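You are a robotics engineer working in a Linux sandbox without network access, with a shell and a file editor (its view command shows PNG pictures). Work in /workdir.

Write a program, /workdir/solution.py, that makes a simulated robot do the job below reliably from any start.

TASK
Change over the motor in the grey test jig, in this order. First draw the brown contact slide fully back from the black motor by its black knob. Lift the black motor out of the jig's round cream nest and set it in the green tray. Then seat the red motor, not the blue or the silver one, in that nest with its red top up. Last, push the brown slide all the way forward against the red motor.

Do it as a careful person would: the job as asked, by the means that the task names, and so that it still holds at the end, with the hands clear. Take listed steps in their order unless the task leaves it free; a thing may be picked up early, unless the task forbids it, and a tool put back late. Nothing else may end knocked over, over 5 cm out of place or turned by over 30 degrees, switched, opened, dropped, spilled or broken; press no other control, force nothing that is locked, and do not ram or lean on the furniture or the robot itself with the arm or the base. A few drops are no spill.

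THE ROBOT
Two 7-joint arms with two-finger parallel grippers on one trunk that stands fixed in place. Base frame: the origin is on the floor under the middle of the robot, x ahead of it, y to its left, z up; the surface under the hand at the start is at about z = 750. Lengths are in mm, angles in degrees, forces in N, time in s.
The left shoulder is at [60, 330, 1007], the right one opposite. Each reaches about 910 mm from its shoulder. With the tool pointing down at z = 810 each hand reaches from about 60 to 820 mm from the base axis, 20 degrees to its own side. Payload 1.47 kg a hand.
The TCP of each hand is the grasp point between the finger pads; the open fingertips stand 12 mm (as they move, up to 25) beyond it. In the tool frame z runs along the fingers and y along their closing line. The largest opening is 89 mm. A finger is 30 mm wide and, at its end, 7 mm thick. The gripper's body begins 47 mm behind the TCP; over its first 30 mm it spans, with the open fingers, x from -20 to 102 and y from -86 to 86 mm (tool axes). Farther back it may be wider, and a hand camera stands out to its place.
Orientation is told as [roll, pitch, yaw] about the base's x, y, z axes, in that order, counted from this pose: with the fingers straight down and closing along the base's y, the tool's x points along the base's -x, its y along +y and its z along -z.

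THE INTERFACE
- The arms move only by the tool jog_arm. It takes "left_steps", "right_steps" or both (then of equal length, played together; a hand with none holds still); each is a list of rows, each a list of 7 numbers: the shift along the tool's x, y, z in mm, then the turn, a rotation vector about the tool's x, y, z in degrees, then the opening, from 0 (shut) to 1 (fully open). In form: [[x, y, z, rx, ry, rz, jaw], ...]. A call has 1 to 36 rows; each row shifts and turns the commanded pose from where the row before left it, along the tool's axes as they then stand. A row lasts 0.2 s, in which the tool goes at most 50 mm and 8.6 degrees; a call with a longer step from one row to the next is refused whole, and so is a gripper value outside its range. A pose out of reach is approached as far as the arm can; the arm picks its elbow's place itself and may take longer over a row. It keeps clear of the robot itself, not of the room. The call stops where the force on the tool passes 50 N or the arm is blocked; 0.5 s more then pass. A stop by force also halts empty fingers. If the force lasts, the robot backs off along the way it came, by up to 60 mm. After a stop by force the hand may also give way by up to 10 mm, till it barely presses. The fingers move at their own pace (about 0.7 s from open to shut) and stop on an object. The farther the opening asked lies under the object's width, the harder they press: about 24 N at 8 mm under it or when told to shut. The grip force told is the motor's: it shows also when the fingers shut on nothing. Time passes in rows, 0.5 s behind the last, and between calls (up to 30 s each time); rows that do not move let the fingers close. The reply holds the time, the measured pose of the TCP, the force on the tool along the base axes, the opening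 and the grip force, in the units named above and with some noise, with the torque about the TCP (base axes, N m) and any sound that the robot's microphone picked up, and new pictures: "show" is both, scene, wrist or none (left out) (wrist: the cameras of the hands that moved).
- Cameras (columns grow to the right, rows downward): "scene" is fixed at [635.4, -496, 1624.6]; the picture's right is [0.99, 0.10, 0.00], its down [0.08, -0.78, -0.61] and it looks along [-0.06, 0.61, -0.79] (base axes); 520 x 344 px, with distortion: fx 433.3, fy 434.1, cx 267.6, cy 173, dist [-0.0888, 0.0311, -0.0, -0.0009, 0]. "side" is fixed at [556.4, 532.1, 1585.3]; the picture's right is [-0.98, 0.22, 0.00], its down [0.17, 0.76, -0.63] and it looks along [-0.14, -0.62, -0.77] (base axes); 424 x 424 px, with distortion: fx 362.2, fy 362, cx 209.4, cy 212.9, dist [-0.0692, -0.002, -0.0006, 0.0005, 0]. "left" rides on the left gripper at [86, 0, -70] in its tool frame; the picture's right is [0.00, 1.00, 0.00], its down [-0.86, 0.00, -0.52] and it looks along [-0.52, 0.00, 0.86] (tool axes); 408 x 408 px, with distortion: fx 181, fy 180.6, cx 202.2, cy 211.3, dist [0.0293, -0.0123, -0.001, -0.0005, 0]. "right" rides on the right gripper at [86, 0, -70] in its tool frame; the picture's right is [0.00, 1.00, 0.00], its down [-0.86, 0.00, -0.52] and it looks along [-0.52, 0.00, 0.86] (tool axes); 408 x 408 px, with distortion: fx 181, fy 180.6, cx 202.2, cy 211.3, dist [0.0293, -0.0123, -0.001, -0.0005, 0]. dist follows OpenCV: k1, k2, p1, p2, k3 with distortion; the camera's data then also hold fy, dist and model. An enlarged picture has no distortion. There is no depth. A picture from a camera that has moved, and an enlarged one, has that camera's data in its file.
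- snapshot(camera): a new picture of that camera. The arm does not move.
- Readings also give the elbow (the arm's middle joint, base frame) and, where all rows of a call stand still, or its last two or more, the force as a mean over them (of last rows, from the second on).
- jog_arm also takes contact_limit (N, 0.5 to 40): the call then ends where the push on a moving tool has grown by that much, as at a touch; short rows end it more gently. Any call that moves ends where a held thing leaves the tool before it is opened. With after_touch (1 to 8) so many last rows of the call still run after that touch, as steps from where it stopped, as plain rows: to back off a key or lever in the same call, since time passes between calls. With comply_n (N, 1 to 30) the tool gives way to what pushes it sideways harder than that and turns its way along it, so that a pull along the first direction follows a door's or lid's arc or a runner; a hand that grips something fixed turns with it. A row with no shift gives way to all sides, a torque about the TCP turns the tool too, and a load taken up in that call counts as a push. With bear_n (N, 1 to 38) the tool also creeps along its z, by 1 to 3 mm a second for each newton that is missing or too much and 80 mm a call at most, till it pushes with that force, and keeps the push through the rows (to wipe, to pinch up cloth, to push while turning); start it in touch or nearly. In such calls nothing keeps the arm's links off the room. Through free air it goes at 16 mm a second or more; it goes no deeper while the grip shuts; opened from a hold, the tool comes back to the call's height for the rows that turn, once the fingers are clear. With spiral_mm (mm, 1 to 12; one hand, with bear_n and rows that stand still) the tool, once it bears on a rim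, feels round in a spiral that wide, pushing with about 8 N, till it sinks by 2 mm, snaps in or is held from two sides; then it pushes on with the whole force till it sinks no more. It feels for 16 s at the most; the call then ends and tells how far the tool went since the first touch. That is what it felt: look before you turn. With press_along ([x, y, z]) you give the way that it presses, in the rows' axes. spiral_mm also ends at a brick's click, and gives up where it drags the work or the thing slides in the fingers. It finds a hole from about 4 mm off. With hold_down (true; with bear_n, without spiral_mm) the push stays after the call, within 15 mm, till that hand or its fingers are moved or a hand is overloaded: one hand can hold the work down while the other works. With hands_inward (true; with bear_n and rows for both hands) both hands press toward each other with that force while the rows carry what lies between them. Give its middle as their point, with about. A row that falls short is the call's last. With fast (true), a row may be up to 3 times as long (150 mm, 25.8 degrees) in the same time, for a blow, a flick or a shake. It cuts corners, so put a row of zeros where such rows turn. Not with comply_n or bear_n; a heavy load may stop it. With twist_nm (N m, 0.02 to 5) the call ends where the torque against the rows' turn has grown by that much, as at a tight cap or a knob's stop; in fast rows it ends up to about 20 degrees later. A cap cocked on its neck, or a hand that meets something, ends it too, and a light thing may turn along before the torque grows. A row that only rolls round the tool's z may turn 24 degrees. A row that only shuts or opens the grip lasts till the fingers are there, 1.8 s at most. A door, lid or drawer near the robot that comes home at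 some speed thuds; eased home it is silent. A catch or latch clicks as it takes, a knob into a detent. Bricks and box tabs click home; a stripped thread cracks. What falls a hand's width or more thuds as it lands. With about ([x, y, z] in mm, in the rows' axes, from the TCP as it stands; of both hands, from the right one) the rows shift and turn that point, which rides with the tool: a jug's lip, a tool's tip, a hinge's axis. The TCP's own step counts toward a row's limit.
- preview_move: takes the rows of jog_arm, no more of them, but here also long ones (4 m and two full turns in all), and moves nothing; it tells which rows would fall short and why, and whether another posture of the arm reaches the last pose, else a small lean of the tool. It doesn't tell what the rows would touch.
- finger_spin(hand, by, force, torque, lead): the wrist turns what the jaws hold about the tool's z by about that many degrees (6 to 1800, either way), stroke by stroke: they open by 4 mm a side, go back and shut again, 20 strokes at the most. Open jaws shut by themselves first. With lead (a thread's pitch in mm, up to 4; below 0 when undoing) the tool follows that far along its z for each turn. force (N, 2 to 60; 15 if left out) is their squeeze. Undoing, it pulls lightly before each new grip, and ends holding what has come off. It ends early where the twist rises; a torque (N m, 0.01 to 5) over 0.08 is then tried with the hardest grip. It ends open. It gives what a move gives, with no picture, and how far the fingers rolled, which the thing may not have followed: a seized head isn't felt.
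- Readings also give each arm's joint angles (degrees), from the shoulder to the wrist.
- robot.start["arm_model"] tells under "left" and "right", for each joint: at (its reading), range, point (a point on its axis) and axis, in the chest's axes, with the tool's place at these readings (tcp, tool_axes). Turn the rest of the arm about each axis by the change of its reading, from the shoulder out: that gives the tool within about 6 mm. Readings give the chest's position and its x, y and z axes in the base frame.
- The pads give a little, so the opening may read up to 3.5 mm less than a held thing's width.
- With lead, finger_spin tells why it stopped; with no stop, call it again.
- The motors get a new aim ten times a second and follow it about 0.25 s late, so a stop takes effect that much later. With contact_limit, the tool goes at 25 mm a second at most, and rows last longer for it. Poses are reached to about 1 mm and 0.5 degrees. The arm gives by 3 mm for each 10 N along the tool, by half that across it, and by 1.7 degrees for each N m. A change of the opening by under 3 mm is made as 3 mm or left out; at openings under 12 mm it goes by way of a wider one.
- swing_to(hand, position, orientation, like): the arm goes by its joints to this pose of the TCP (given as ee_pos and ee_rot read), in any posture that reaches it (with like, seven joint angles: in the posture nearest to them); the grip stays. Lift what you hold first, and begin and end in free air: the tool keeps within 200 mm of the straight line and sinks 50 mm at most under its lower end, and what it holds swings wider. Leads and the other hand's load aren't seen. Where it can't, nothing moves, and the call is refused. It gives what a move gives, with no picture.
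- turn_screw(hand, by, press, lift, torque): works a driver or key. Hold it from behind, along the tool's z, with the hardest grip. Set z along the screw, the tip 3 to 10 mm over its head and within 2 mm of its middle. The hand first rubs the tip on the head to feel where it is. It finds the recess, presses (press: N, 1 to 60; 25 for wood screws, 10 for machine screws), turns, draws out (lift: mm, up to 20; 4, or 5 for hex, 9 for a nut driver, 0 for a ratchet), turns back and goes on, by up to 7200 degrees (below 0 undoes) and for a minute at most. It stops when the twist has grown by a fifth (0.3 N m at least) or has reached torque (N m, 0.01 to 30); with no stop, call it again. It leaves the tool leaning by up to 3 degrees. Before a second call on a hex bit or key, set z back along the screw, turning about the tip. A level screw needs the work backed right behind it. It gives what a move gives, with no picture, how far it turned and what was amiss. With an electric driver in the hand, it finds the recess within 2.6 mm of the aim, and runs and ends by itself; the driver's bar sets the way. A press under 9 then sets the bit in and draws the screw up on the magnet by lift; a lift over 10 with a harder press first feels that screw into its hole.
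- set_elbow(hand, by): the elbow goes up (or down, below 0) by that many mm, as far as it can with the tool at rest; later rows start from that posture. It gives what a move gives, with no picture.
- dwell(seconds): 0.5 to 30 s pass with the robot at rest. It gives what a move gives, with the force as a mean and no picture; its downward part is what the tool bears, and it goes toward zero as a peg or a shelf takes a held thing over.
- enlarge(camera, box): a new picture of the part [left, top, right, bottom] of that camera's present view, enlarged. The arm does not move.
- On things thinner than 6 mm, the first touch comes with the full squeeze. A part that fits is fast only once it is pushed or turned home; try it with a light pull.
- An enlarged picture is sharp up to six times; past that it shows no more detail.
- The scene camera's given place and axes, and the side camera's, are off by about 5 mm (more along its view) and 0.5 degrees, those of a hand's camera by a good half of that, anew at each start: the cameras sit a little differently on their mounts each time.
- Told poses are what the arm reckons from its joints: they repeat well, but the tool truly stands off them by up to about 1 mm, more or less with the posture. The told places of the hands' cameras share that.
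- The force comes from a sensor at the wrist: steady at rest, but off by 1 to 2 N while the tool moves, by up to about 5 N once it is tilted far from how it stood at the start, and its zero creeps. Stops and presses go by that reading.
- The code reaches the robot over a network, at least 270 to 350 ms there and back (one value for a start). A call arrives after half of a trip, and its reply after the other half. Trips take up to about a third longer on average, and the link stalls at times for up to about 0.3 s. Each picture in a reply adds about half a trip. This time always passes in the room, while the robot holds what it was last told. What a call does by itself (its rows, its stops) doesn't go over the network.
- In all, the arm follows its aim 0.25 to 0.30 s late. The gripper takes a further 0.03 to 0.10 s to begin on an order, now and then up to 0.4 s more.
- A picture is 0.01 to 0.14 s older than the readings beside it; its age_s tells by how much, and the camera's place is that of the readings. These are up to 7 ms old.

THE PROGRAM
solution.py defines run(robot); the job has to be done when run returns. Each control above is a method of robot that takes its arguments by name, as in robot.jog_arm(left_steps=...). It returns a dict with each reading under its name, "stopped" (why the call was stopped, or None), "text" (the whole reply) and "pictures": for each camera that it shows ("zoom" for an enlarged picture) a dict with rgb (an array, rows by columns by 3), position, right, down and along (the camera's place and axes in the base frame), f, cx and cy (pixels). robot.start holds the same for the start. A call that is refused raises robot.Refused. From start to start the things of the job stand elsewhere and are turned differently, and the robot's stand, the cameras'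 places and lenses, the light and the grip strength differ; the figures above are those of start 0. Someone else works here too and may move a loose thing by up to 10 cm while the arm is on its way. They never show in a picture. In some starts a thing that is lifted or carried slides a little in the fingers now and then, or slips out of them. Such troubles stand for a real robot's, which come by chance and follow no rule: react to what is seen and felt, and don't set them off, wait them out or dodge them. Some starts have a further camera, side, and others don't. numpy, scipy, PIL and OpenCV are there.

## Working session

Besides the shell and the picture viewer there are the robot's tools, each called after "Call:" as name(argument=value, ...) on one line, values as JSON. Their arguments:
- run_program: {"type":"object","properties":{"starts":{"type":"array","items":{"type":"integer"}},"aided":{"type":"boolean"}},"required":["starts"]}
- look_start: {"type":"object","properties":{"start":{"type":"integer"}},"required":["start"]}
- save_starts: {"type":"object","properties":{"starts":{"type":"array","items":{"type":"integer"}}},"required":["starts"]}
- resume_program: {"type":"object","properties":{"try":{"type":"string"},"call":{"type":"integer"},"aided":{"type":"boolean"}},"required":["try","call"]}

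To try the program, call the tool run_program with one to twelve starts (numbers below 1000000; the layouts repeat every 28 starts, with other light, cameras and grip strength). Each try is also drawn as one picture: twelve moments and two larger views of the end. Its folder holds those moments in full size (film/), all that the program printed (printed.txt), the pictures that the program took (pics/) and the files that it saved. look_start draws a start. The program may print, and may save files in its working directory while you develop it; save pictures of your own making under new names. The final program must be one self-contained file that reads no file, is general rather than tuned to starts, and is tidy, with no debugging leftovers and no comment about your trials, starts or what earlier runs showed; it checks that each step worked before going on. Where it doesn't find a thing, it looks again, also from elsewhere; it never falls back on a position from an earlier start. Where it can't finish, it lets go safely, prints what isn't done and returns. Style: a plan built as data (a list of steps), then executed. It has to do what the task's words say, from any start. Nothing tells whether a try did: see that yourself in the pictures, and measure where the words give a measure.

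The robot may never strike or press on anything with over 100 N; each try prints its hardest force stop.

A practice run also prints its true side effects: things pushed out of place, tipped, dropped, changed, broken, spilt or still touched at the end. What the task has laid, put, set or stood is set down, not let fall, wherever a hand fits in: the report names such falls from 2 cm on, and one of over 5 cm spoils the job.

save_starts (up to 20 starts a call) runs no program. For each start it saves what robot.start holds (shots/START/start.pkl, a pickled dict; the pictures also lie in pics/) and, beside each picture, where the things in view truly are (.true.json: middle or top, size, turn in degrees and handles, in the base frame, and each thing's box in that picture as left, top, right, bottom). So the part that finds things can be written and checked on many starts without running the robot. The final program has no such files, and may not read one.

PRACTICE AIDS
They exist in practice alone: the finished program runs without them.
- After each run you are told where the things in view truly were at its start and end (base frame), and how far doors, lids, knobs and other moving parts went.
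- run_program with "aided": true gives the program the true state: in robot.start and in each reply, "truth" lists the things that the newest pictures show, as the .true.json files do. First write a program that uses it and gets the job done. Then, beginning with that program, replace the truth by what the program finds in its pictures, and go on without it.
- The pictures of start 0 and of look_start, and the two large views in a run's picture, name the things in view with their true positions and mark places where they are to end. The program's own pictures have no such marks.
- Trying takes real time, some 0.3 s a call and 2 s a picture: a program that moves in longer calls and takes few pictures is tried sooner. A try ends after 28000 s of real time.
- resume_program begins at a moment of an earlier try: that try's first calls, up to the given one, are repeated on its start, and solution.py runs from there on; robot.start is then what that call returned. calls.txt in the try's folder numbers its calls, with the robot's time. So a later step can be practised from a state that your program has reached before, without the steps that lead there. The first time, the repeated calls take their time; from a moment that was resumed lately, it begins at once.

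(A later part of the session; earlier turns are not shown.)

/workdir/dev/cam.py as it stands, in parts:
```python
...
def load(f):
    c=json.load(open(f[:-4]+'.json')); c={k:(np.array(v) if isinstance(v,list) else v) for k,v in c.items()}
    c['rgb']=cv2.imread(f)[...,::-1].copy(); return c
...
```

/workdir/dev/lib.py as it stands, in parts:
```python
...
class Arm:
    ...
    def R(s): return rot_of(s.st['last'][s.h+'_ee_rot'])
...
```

View /workdir/dev/m.png

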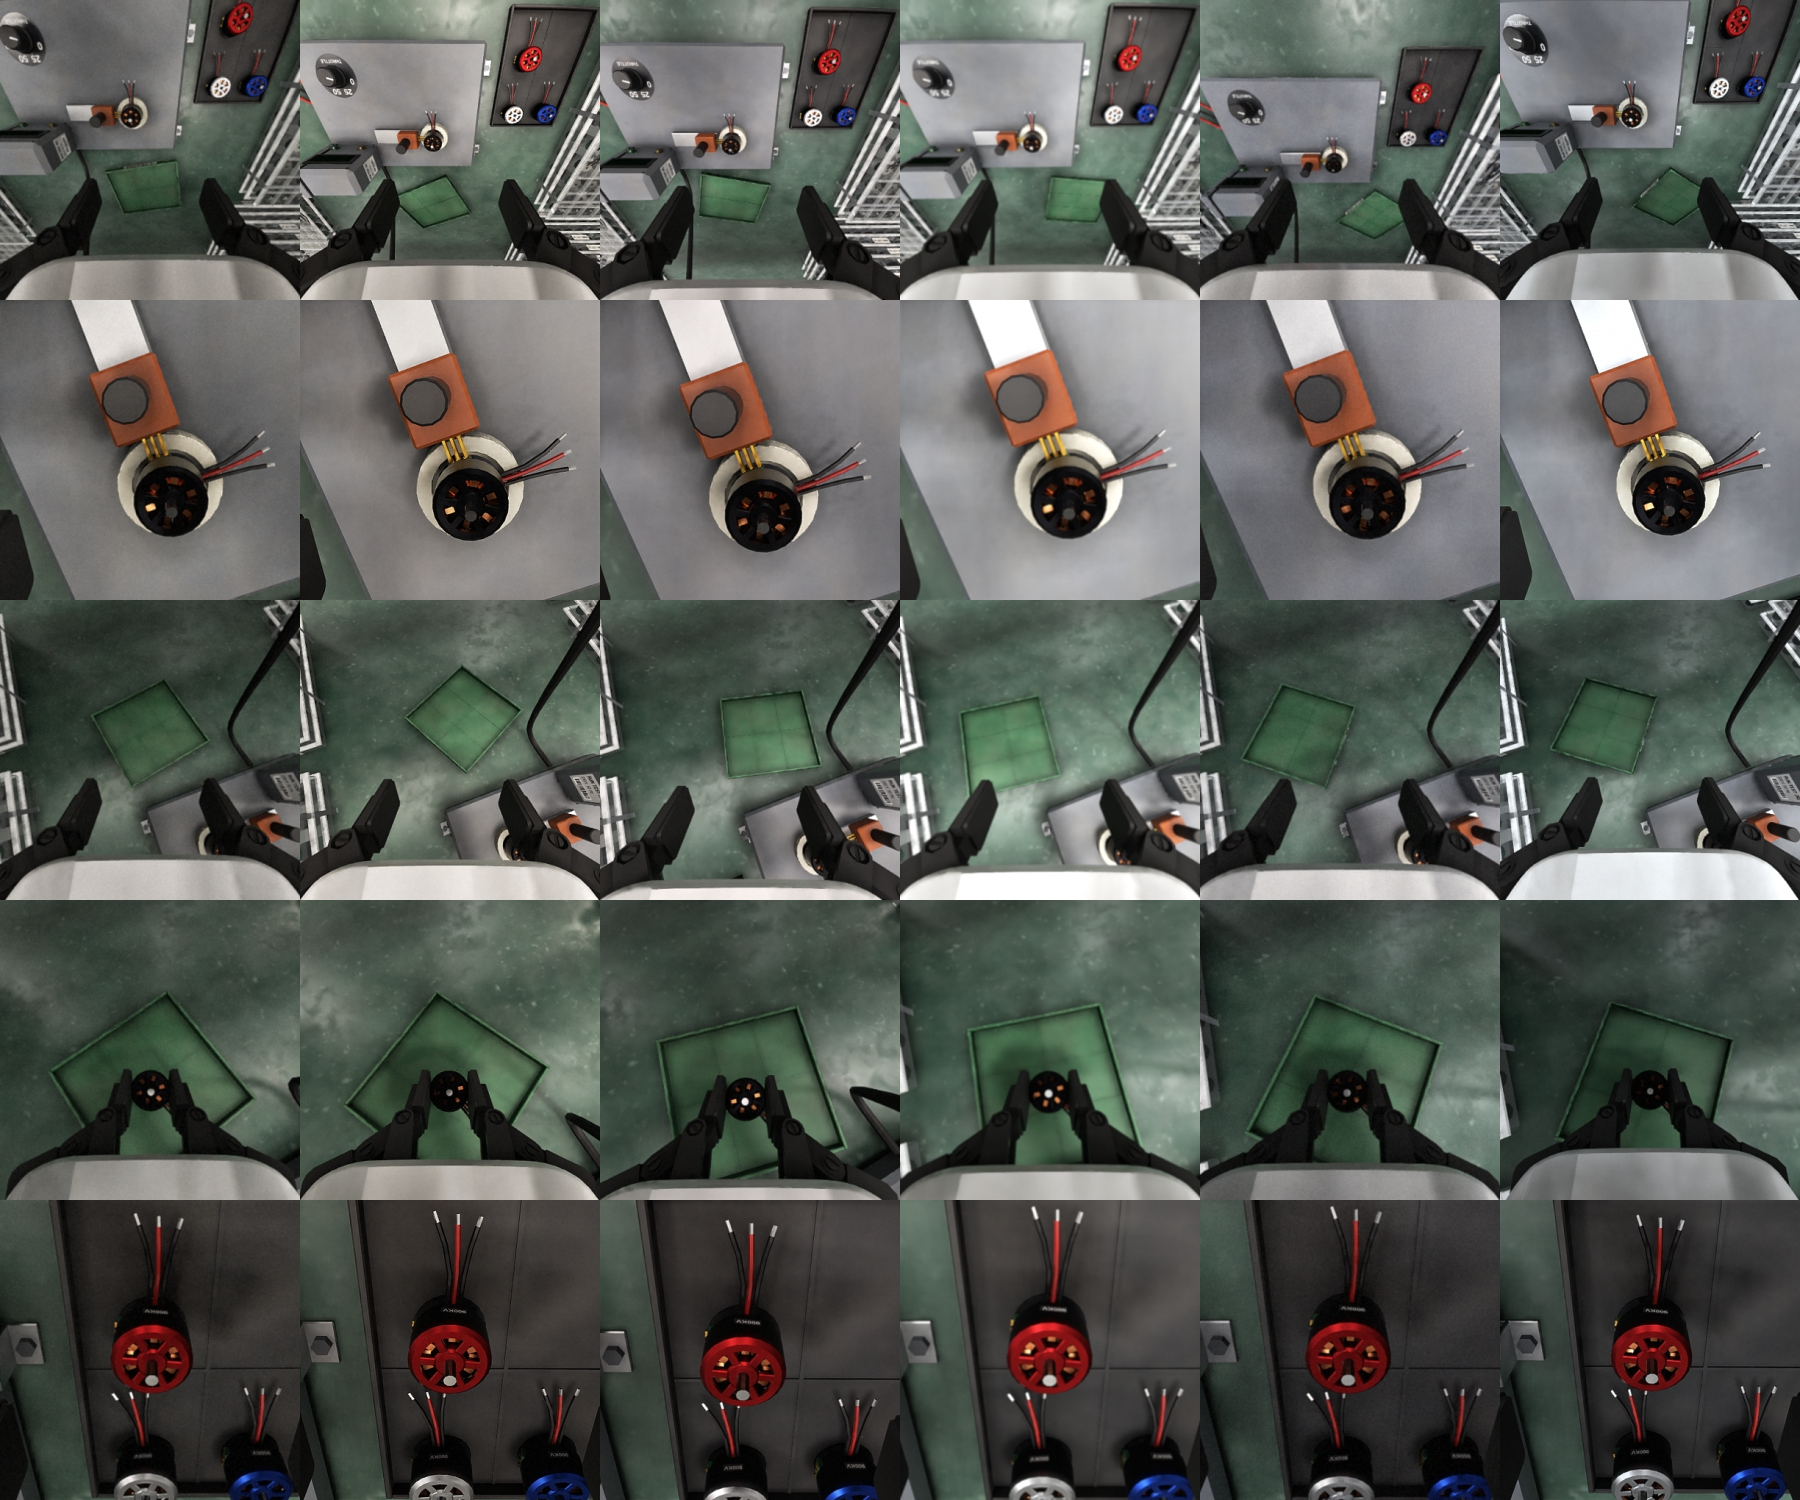

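```bash
mkdir -p /workdir/src; cd /workdir; cat > src/a_geom.py <<'E'
"""Change over the motor in the test jig.

The right hand works the contact slide by its knob. The left hand looks and
carries the motors; it leans forward for the black one, so that it reaches the
green tray and stays under the shelf. Things are found by colour and measured by
fitting their outlines to the left hand camera's pictures.
Lengths are in mm, angles in degrees, forces in N.
"""
from dataclasses import dataclass, replace

import cv2
import numpy as np
from scipy import ndimage
from scipy.optimize import least_squares
from scipy.spatial.transform import Rotation

UP = np.array([0.0, 0.0, 1.0])
BENCH_Z = 750.0
FULL_GAP = 88.9

# Motor: heights count from its foot, along its axis.
MOTOR_R = 17.5
STATOR_TOP = 9.0
CAP_FOOT = 26.0
MOTOR_TOP = 31.0
SHAFT_TOP = 40.0
LEAD_HEIGHT = 6.5
LEAD_REACH = 55.0

# Jig: the origin is the middle of the nest's floor, y is the slide's way forward.
BENCH_LEVEL = -47.0
DECK_LEVEL = -12.0
RING_TOP = 5.0
RING_R = 28.0
NEST_R = 20.0
SLIDE_TRAVEL = 36.0
KNOB_Y = -52.0
KNOB_R = 9.0
KNOB_FOOT = 824.0 - 797.0
KNOB_TOP = 52.0
BLOCK = ((-15.0, -67.0, -6.0), (15.0, -33.0, 27.0))

# Green tray: half sizes, and heights over the bench.
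TRAY_HALF = np.array([97.0, 92.0])
TRAY_WALL = 4.0
TRAY_FLOOR = 4.0
TRAY_RIM = 14.0


class Failed(Exception):
    """A step could not be done."""


# ---------------------------------------------------------------- geometry

def unit(v):
    return np.asarray(v, float) / np.linalg.norm(v)


def heading(angle):
    """The level direction at this angle from the base's x."""
    return np.array([np.cos(np.radians(angle)), np.sin(np.radians(angle)), 0.0])


def azimuth(v):
    return float(np.degrees(np.arctan2(v[1], v[0])))


def wrap(angle):
    return (angle + 180.0) % 360.0 - 180.0


def turned(rotvec):
    return Rotation.from_rotvec(rotvec, degrees=True).as_matrix()


def angle_between(a, b):
    return float(np.degrees(np.arccos(np.clip(unit(a) @ unit(b), -1.0, 1.0))))


@dataclass(frozen=True)
class Frame:
    """A place p with axes R (columns)."""
    p: np.ndarray
    R: np.ndarray

    def world(self, points):
        return np.asarray(points, float) @ self.R.T + self.p

    def local(self, points):
        return (np.asarray(points, float) - self.p) @ self.R

    def then(self, other):
        return Frame(self.world(other.p), self.R @ other.R)

    def inverse(self):
        return Frame(-self.p @ self.R, self.R.T)

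    def shifted(self, by):
        return Frame(self.p + by, self.R)

    def turned_about(self, point, rotvec):
        turn = turned(rotvec)
        return Frame(point + turn @ (self.p - point), turn @ self.R)


def level_frame(place, yaw):
    return Frame(np.asarray(place, float), turned(yaw * UP))


def lathe(*profile, n=48):
    """Points of a round body about z, from (radius, height) pairs."""
    a = np.linspace(0.0, 2.0 * np.pi, n, endpoint=False)
    return np.vstack([np.c_[r * np.cos(a), r * np.sin(a), np.full(n, z)] for r, z in profile])


def corners(low, high):
    return np.array([[x, y, z] for x in (low[0], high[0]) for y in (low[1], high[1])
                     for z in (low[2], high[2])], float)


def loft(*sections):
    """Corner points of rectangles (x0, x1, y0, y1, z), four in turn for each."""
    return np.array([[[x0, y0, z], [x1, y0, z], [x1, y1, z], [x0, y1, z]]
                     for x0, x1, y0, y1, z in sections], float)


def fingertip(gap):
    """How far the fingertips stand beyond the TCP; the fingers swing on 55 mm links."""
    return float(np.sqrt(55.0 ** 2 - (gap / 2 - 9.0) ** 2) - 30.0)


def hand_parts(gap):
    """The convex parts of a hand in its tool frame: fingers, links and body first."""
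    g, t = gap / 2, fingertip(gap)
    finger = loft((-9, 9, g, g + 7, t), (-15, 15, g, g + 10, t - 22), (-15, 15, g, g + 16, t - 46))
    link = loft((-15, 15, g + 4, g + 22, t - 44), (-17, 17, g + 6, g + 40, t - 66),
                (-17, 17, 15, 55, -95))
    body = loft((-20, 20, -42, 42, -47), (-30, 30, -55, 55, -75))
    camera = loft((70, 102, -18, 18, -60), (80, 118, -18, 18, -95))
    wrist = loft((-30, 30, -55, 55, -75), (-75, 45, -60, 60, -95), (-75, 45, -55, 55, -150),
                 (-55, 55, -55, 55, -300))
    mirror = np.array([1.0, -1.0, 1.0])
    return [finger, finger * mirror, link, link * mirror, body, camera, wrist]


MOTOR_BODY = lathe((MOTOR_R, 0.0), (MOTOR_R, MOTOR_TOP - 1.0), (MOTOR_R - 1.0, MOTOR_TOP))
MOTOR_CAP = lathe((MOTOR_R, CAP_FOOT), (MOTOR_R, MOTOR_TOP - 1.0), (MOTOR_R - 1.0, MOTOR_TOP))
MOTOR_SHAFT = lathe((3.0, MOTOR_TOP), (3.0, SHAFT_TOP), n=8)
MOTOR_LEADS = np.array([[x, side * y, z] for x, y in ((MOTOR_R, 4.0), (LEAD_REACH, 11.0))
                        for side in (-1, 1) for z in (LEAD_HEIGHT - 3.0, LEAD_HEIGHT + 2.0)])
MOTOR_MIDDLE = np.array([0.0, 0.0, MOTOR_TOP / 2])
RING = lathe((RING_R, DECK_LEVEL), (RING_R, RING_TOP))
KNOB = lathe((KNOB_R, KNOB_FOOT), (KNOB_R, KNOB_TOP), n=24) + [0.0, KNOB_Y, 0.0]
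PINS = corners((-6.0, -34.0, 5.0), (6.0, -MOTOR_R, 11.0))

E
cat > src/b_view.py <<'E'

# ---------------------------------------------------------------- pictures

class Camera:
    """The left hand's camera: its place on the tool, its mounting error and its colour cast."""

    def __init__(self, picture, tool):
        self.on_tool = tool.inverse().then(self.told(picture))
        self.error = np.zeros(6)
        self.gains = np.ones(3, np.float32)

    @staticmethod
    def told(picture):
        axes = np.array([picture["right"], picture["down"], picture["along"]], float).T
        return Frame(np.array(picture["position"], float), axes)

    def mount(self):
        return Frame(self.error[:3], turned(self.error[3:]))


def ramp(value, low, high):
    return np.clip((value - low) / (high - low), 0.0, 1.0)


# How much a pixel looks like each thing, from about 0 to about 1.
LOOKS = {
    "black": lambda r, g, b: np.exp(-np.maximum(g, b) / 70.0),
    "grey": lambda r, g, b: np.exp(-r / 110.0),
    "red": lambda r, g, b: ramp((r - np.maximum(g, b)) / (r + 25.0), 0.0, 0.6),
    "brown": lambda r, g, b: ramp((r - b) / (r + 25.0), 0.0, 0.55),
    "cream": lambda r, g, b: 0.7 * np.log(r + g + 20.0) + 4.0 * (np.minimum(r, g) - b) / (g + 25.0),
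    "green": lambda r, g, b: ramp((g - 0.35 * r - 0.65 * b) / (g + 8.0), 0.1, 0.4),
}


class View:
    """One picture of the hand's camera."""

    def __init__(self, picture, camera, gap):
        self.camera, self.told = camera, Camera.told(picture)
        self.rgb = cv2.GaussianBlur(np.asarray(picture["rgb"], np.float32), (0, 0), 0.8)
        self.f = np.array([picture["f"], picture.get("fy", picture["f"])])
        self.centre = np.array([picture["cx"], picture["cy"]])
        self.dist = np.asarray(picture.get("dist", np.zeros(5)), float)
        self.looks = {}
        tool = self.told.then(camera.on_tool.inverse())
        self.free = 1 - self.cover([tool.world(part.reshape(-1, 3)) for part in hand_parts(gap)[:5]],
                                   0.035 * self.f[0])

    @property
    def eye(self):
        return self.told.then(self.camera.mount())

    def project(self, points):
        q = self.eye.local(points)
        depth = np.maximum(q[..., 2], 1.0)
        x, y = q[..., 0] / depth, q[..., 1] / depth
        k1, k2, p1, p2, k3 = self.dist
        r2 = np.minimum(x * x + y * y, 3.0)
        k = 1.0 + r2 * (k1 + r2 * (k2 + r2 * k3))
        return np.stack([x * k + 2 * p1 * x * y + p2 * (r2 + 2 * x * x),
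                         y * k + 2 * p2 * x * y + p1 * (r2 + 2 * y * y)], -1) * self.f + self.centre

    def scale(self, point):
        """Pixels to the millimetre at a point."""
        return self.f[0] / max(self.eye.local(point)[2], 1.0)

    def look(self, name):
        if name not in self.looks:
            channels = np.moveaxis(self.rgb * self.camera.gains, -1, 0)
            self.looks[name] = LOOKS[name](*channels).astype(np.float32)
        return self.looks[name]

    def cover(self, shapes, margin):
        """1 where these convex shapes are, with a margin in pixels."""
        mask = np.zeros(self.rgb.shape[:2], np.uint8)
        for shape in shapes:
            hull = cv2.convexHull(np.clip(self.project(shape), -9000, 9000).round().astype(np.int32))
            cv2.fillConvexPoly(mask, hull, 1)
            cv2.polylines(mask, [hull], True, 1, 2 * int(margin) + 1)
        return mask

    def sample(self, name, points):
        """A look's value at points in the room, and whether each of them is in sight."""
        pixels = self.project(points)
        return read(self.look(name), pixels), read(self.free, pixels, 0) > 0


def read(image, pixels, order=1):
    return ndimage.map_coordinates(image, [pixels[..., 1], pixels[..., 0]], order=order)


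def plan_grid(centre, half, step):
    """A level square of points about a centre."""
    ticks = np.arange(-half, half + step / 2, step)
    x, y = np.meshgrid(ticks, ticks, indexing="ij")
    return np.stack([x, y, np.zeros_like(x)], -1) + centre


# ---------------------------------------------------------------- outline fitting

@dataclass
class Part:
    """A convex shape in the room. With no look it only hides the parts listed before it."""
    points: np.ndarray
    look: str = None
    above: float = -np.inf


@dataclass
class Edges:
    """Picture edges found along a part's outline; mix makes outline points of the part's points."""
    view: View
    part: int
    mix: np.ndarray
    normals: np.ndarray
    pixels: np.ndarray
    scale: float
    searched: int

    def misses(self, parts):
        at = self.view.project(self.mix @ parts[self.part].points)
        return ((at - self.pixels) * self.normals).sum(1) / self.scale


def find_edges(view, parts, index, reach, count=64):
    """Search across a part's outline, reach mm either way, for where its look ends."""
    part = parts[index]
    pixels = view.project(part.points)
    scale = view.scale(part.points.mean(0))
    hull = cv2.convexHull(pixels.astype(np.float32), returnPoints=False).ravel()
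    after = np.roll(hull, -1)
    sides = pixels[after] - pixels[hull]
    lengths = np.linalg.norm(sides, axis=1) + 1e-9
    ends = np.cumsum(lengths)
    along = (np.arange(count) + 0.5) / count * ends[-1]
    side = np.searchsorted(ends, along)
    share = (ends[side] - along) / lengths[side]
    mix = np.zeros((count, len(pixels)))
    mix[np.arange(count), hull[side]] = share
    mix[np.arange(count), after[side]] += 1.0 - share
    points = mix @ part.points
    at = view.project(points)
    normals = sides[side][:, ::-1] * [1.0, -1.0] / lengths[side, None]
    normals *= np.sign(((at - pixels.mean(0)) * normals).sum(1))[:, None]

    free = view.free & ~view.cover([p.points for p in parts[index + 1:]], 1.0 + scale)
    seen = (read(free, at, 0) > 0) & (points[:, 2] > part.above)
    span = np.clip(reach * scale, 2.0, 60.0)
    offsets = np.linspace(-span, span, 2 * int(4 * span) + 1)
    probes = at[:, None] + offsets[:, None] * normals[:, None]
    inner, outer = probes - 1.2 * normals[:, None], probes + 1.2 * normals[:, None]
    fall = read(view.look(part.look), inner) - read(view.look(part.look), outer)
    fall *= read(view.free, inner, 0) * read(view.free, outer, 0)
    best = (fall * (1.0 - 0.5 * (offsets / span) ** 2)).argmax(1)
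    found = seen & (fall[np.arange(count), best] > 0.06)
    return Edges(view, index, mix[found], normals[found], probes[np.arange(count), best][found],
                 scale, int(seen.sum()))


def fit_outlines(views, model, spread, reaches):
    """Adjust the numbers of model(numbers), from zero, till its parts' outlines lie on edges.

    spread tells how far each number may be expected to move. Returns the numbers
    and the share of the outlines that the pictures bear out.
    """
    spread = np.asarray(spread, float)
    numbers = np.zeros(len(spread))

    def residuals(trial, edges, slack):
        parts = model(trial)
        miss = np.concatenate([e.misses(parts) for e in edges]) / slack
        return np.r_[0.5 * np.sign(miss) * np.sqrt(np.log1p(miss ** 2)), trial / spread]

    for reach in reaches:
        parts = model(numbers)
        edges = [find_edges(view, parts, i, reach) for view in views
                 for i, part in enumerate(parts) if part.look]
        numbers = least_squares(residuals, numbers, args=(edges, reach / 4), x_scale=spread,
                                method="lm", xtol=1e-3, ftol=1e-3).x
    parts = model(numbers)
    hits = sum((np.abs(e.misses(parts)) < max(0.8, 1.5 / e.scale)).sum() for e in edges)
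    return numbers, hits / max(sum(e.searched for e in edges), 16 * len(views))

E
cat > dev/p1.py <<'E'
import pickle,glob
exec(open('src/a_geom.py').read()+open('src/b_view.py').read())
def tool_of(s,h='left'): return Frame(np.array(s[h+'_ee_pos']),Rotation.from_euler('xyz',s[h+'_ee_rot'],degrees=True).as_matrix()@np.diag([-1.,1,-1]))
def draw(v,parts,S=1.5,mask=True):
    im=cv2.resize((255*(np.clip(v.rgb,0,255)[...,::-1]/255)**.7).astype(np.uint8),None,fx=S,fy=S)
    for p in parts:
        h=cv2.convexHull((((v.project(p.points)+.5)*S-.5)*16).astype(np.int32)); cv2.polylines(im,[h],True,(0,255,0) if p.look else (255,128,0),1,cv2.LINE_AA,4)
    if mask:
        cs,_=cv2.findContours(cv2.resize(1-v.free,None,fx=S,fy=S),0,1); cv2.drawContours(im,cs,-1,(255,0,255),1)
    return im
def loadrun(d):
    s=pickle.load(open('shots/%s/start.pkl'%d.split('start')[1],'rb')); cam=Camera(s['pictures']['left'],tool_of(s))
    log={e['tag']:e for e in pickle.load(open(d+'/log.pkl','rb'))}
    V={t:View(list(e['pics'].values())[0],cam,e['gap']) for t,e in log.items()}
    T=log['survey']['truth']; T=T['things'] if isinstance(T,dict) else T
    return cam,V,log,np.array([t for t in T if 'nest' in t['name']][0]['top'])
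if __name__=='__main__':
  np.set_printoptions(precision=2,suppress=True,linewidth=200)
  for d in sorted(glob.glob('runs/006_*')):
    cam,V,log,n=loadrun(d)
    def model(x):
        cam.error=x[:6]; J=level_frame(n,0); D=x[6:]
        return [Part(J.world(lathe((RING_R+D[0],-12),(RING_R+D[0],5+D[1]))),'cream',n[2]+2),Part(J.world(corners((-15-D[2],-67+D[3],-6+D[10]),(15+D[2],-33+D[4],22+D[5]))),'brown'),
          Part(J.world(lathe((9+D[6],22),(9+D[6],52+D[7]))+[0,-52,0]),'grey'),Part(J.world(lathe((17.5+D[8],0),(17.5+D[8],30+D[9]),(16.5+D[8],31+D[9]))),'black',n[2]+10),Part(J.world(PINS)),Part(level_frame(n,180).world(MOTOR_LEADS))]
    x,q=fit_outlines([V['v1'],V['v2'],V['v3']],model,[3]*3+[.3]*3+[3]*11,(8,6,4,2,1.2,1.2))
    print(x,q)
    if d.endswith('2'):
        ims=[draw(V[t],model(x),1.2) for t in ('v1','v2','v3')]+[draw(V['overtray'],[Part(V['overtray'].told.then(cam.on_tool.inverse()).world(p.reshape(-1,3))) for p in hand_parts(35)[:5]],1.2)]
  s=pickle.load(open('shots/1/start.pkl','rb')); cam=Camera(s['pictures']['left'],tool_of(s)); im2=[]
  for k,nm in ((1,'side'),(6,'side'),(7,'scene')):
    s=pickle.load(open('shots/%d/start.pkl'%k,'rb')); v=View(s['pictures'][nm],cam,89); T=tool_of(s,'right'); c=(v.project(T.world([10,0,-80]))*3).astype(int)
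    im=draw(v,[Part(T.world(p.reshape(-1,3))) for p in hand_parts(89)],3,False); im2.append(cv2.getRectSubPix(im,(490,490),tuple(map(float,c))))
  im2.append(draw(V['tray'],[],1.2))
  cv2.imwrite('dev/m.png',np.vstack([np.hstack(ims),np.hstack(im2)]))
E
time python dev/p1.py
```

```text
[-1.76  0.45 -2.21 -0.26 -0.23  0.02  0.    0.    0.86  0.11  0.46  0.75 -0.47  2.59 -0.65 -1.41 10.01] 0.8956521739130435
[-1.5  -0.22 -1.34 -0.22 -0.07  0.   -0.16 -0.4   1.09 -0.03  0.87 -0.94 -0.24  1.12 -0.26 -1.37  8.55] 0.9689213893967094
[ 1.09 -3.92  2.26  0.25  0.09  0.04 -0.17 -0.46  1.07 -0.04  1.31 -1.7  -0.24  0.53 -0.26 -1.98  7.8 ] 0.9743119266055046
[-0.19  0.85  2.33 -0.19 -0.44  0.12  0.    0.    0.88 -0.03  0.49  0.41 -0.53  2.55 -0.73 -2.11 10.66] 0.9152173913043479
[ 0.1   0.79  1.17 -0.06 -0.09  0.08  0.01 -0.33  1.05  0.21  0.93 -0.74 -0.3   1.13 -0.31 -1.5   7.96] 0.9744990892531876
[-1.77  0.77 -7.36 -0.11 -0.06  0.14  0.01 -0.48  0.97 -0.04  1.17  0.07 -0.35  2.02 -0.39 -0.65  8.08] 0.98
real	0m4.347s
user	0m4.216s
sys	0m0.185s
```

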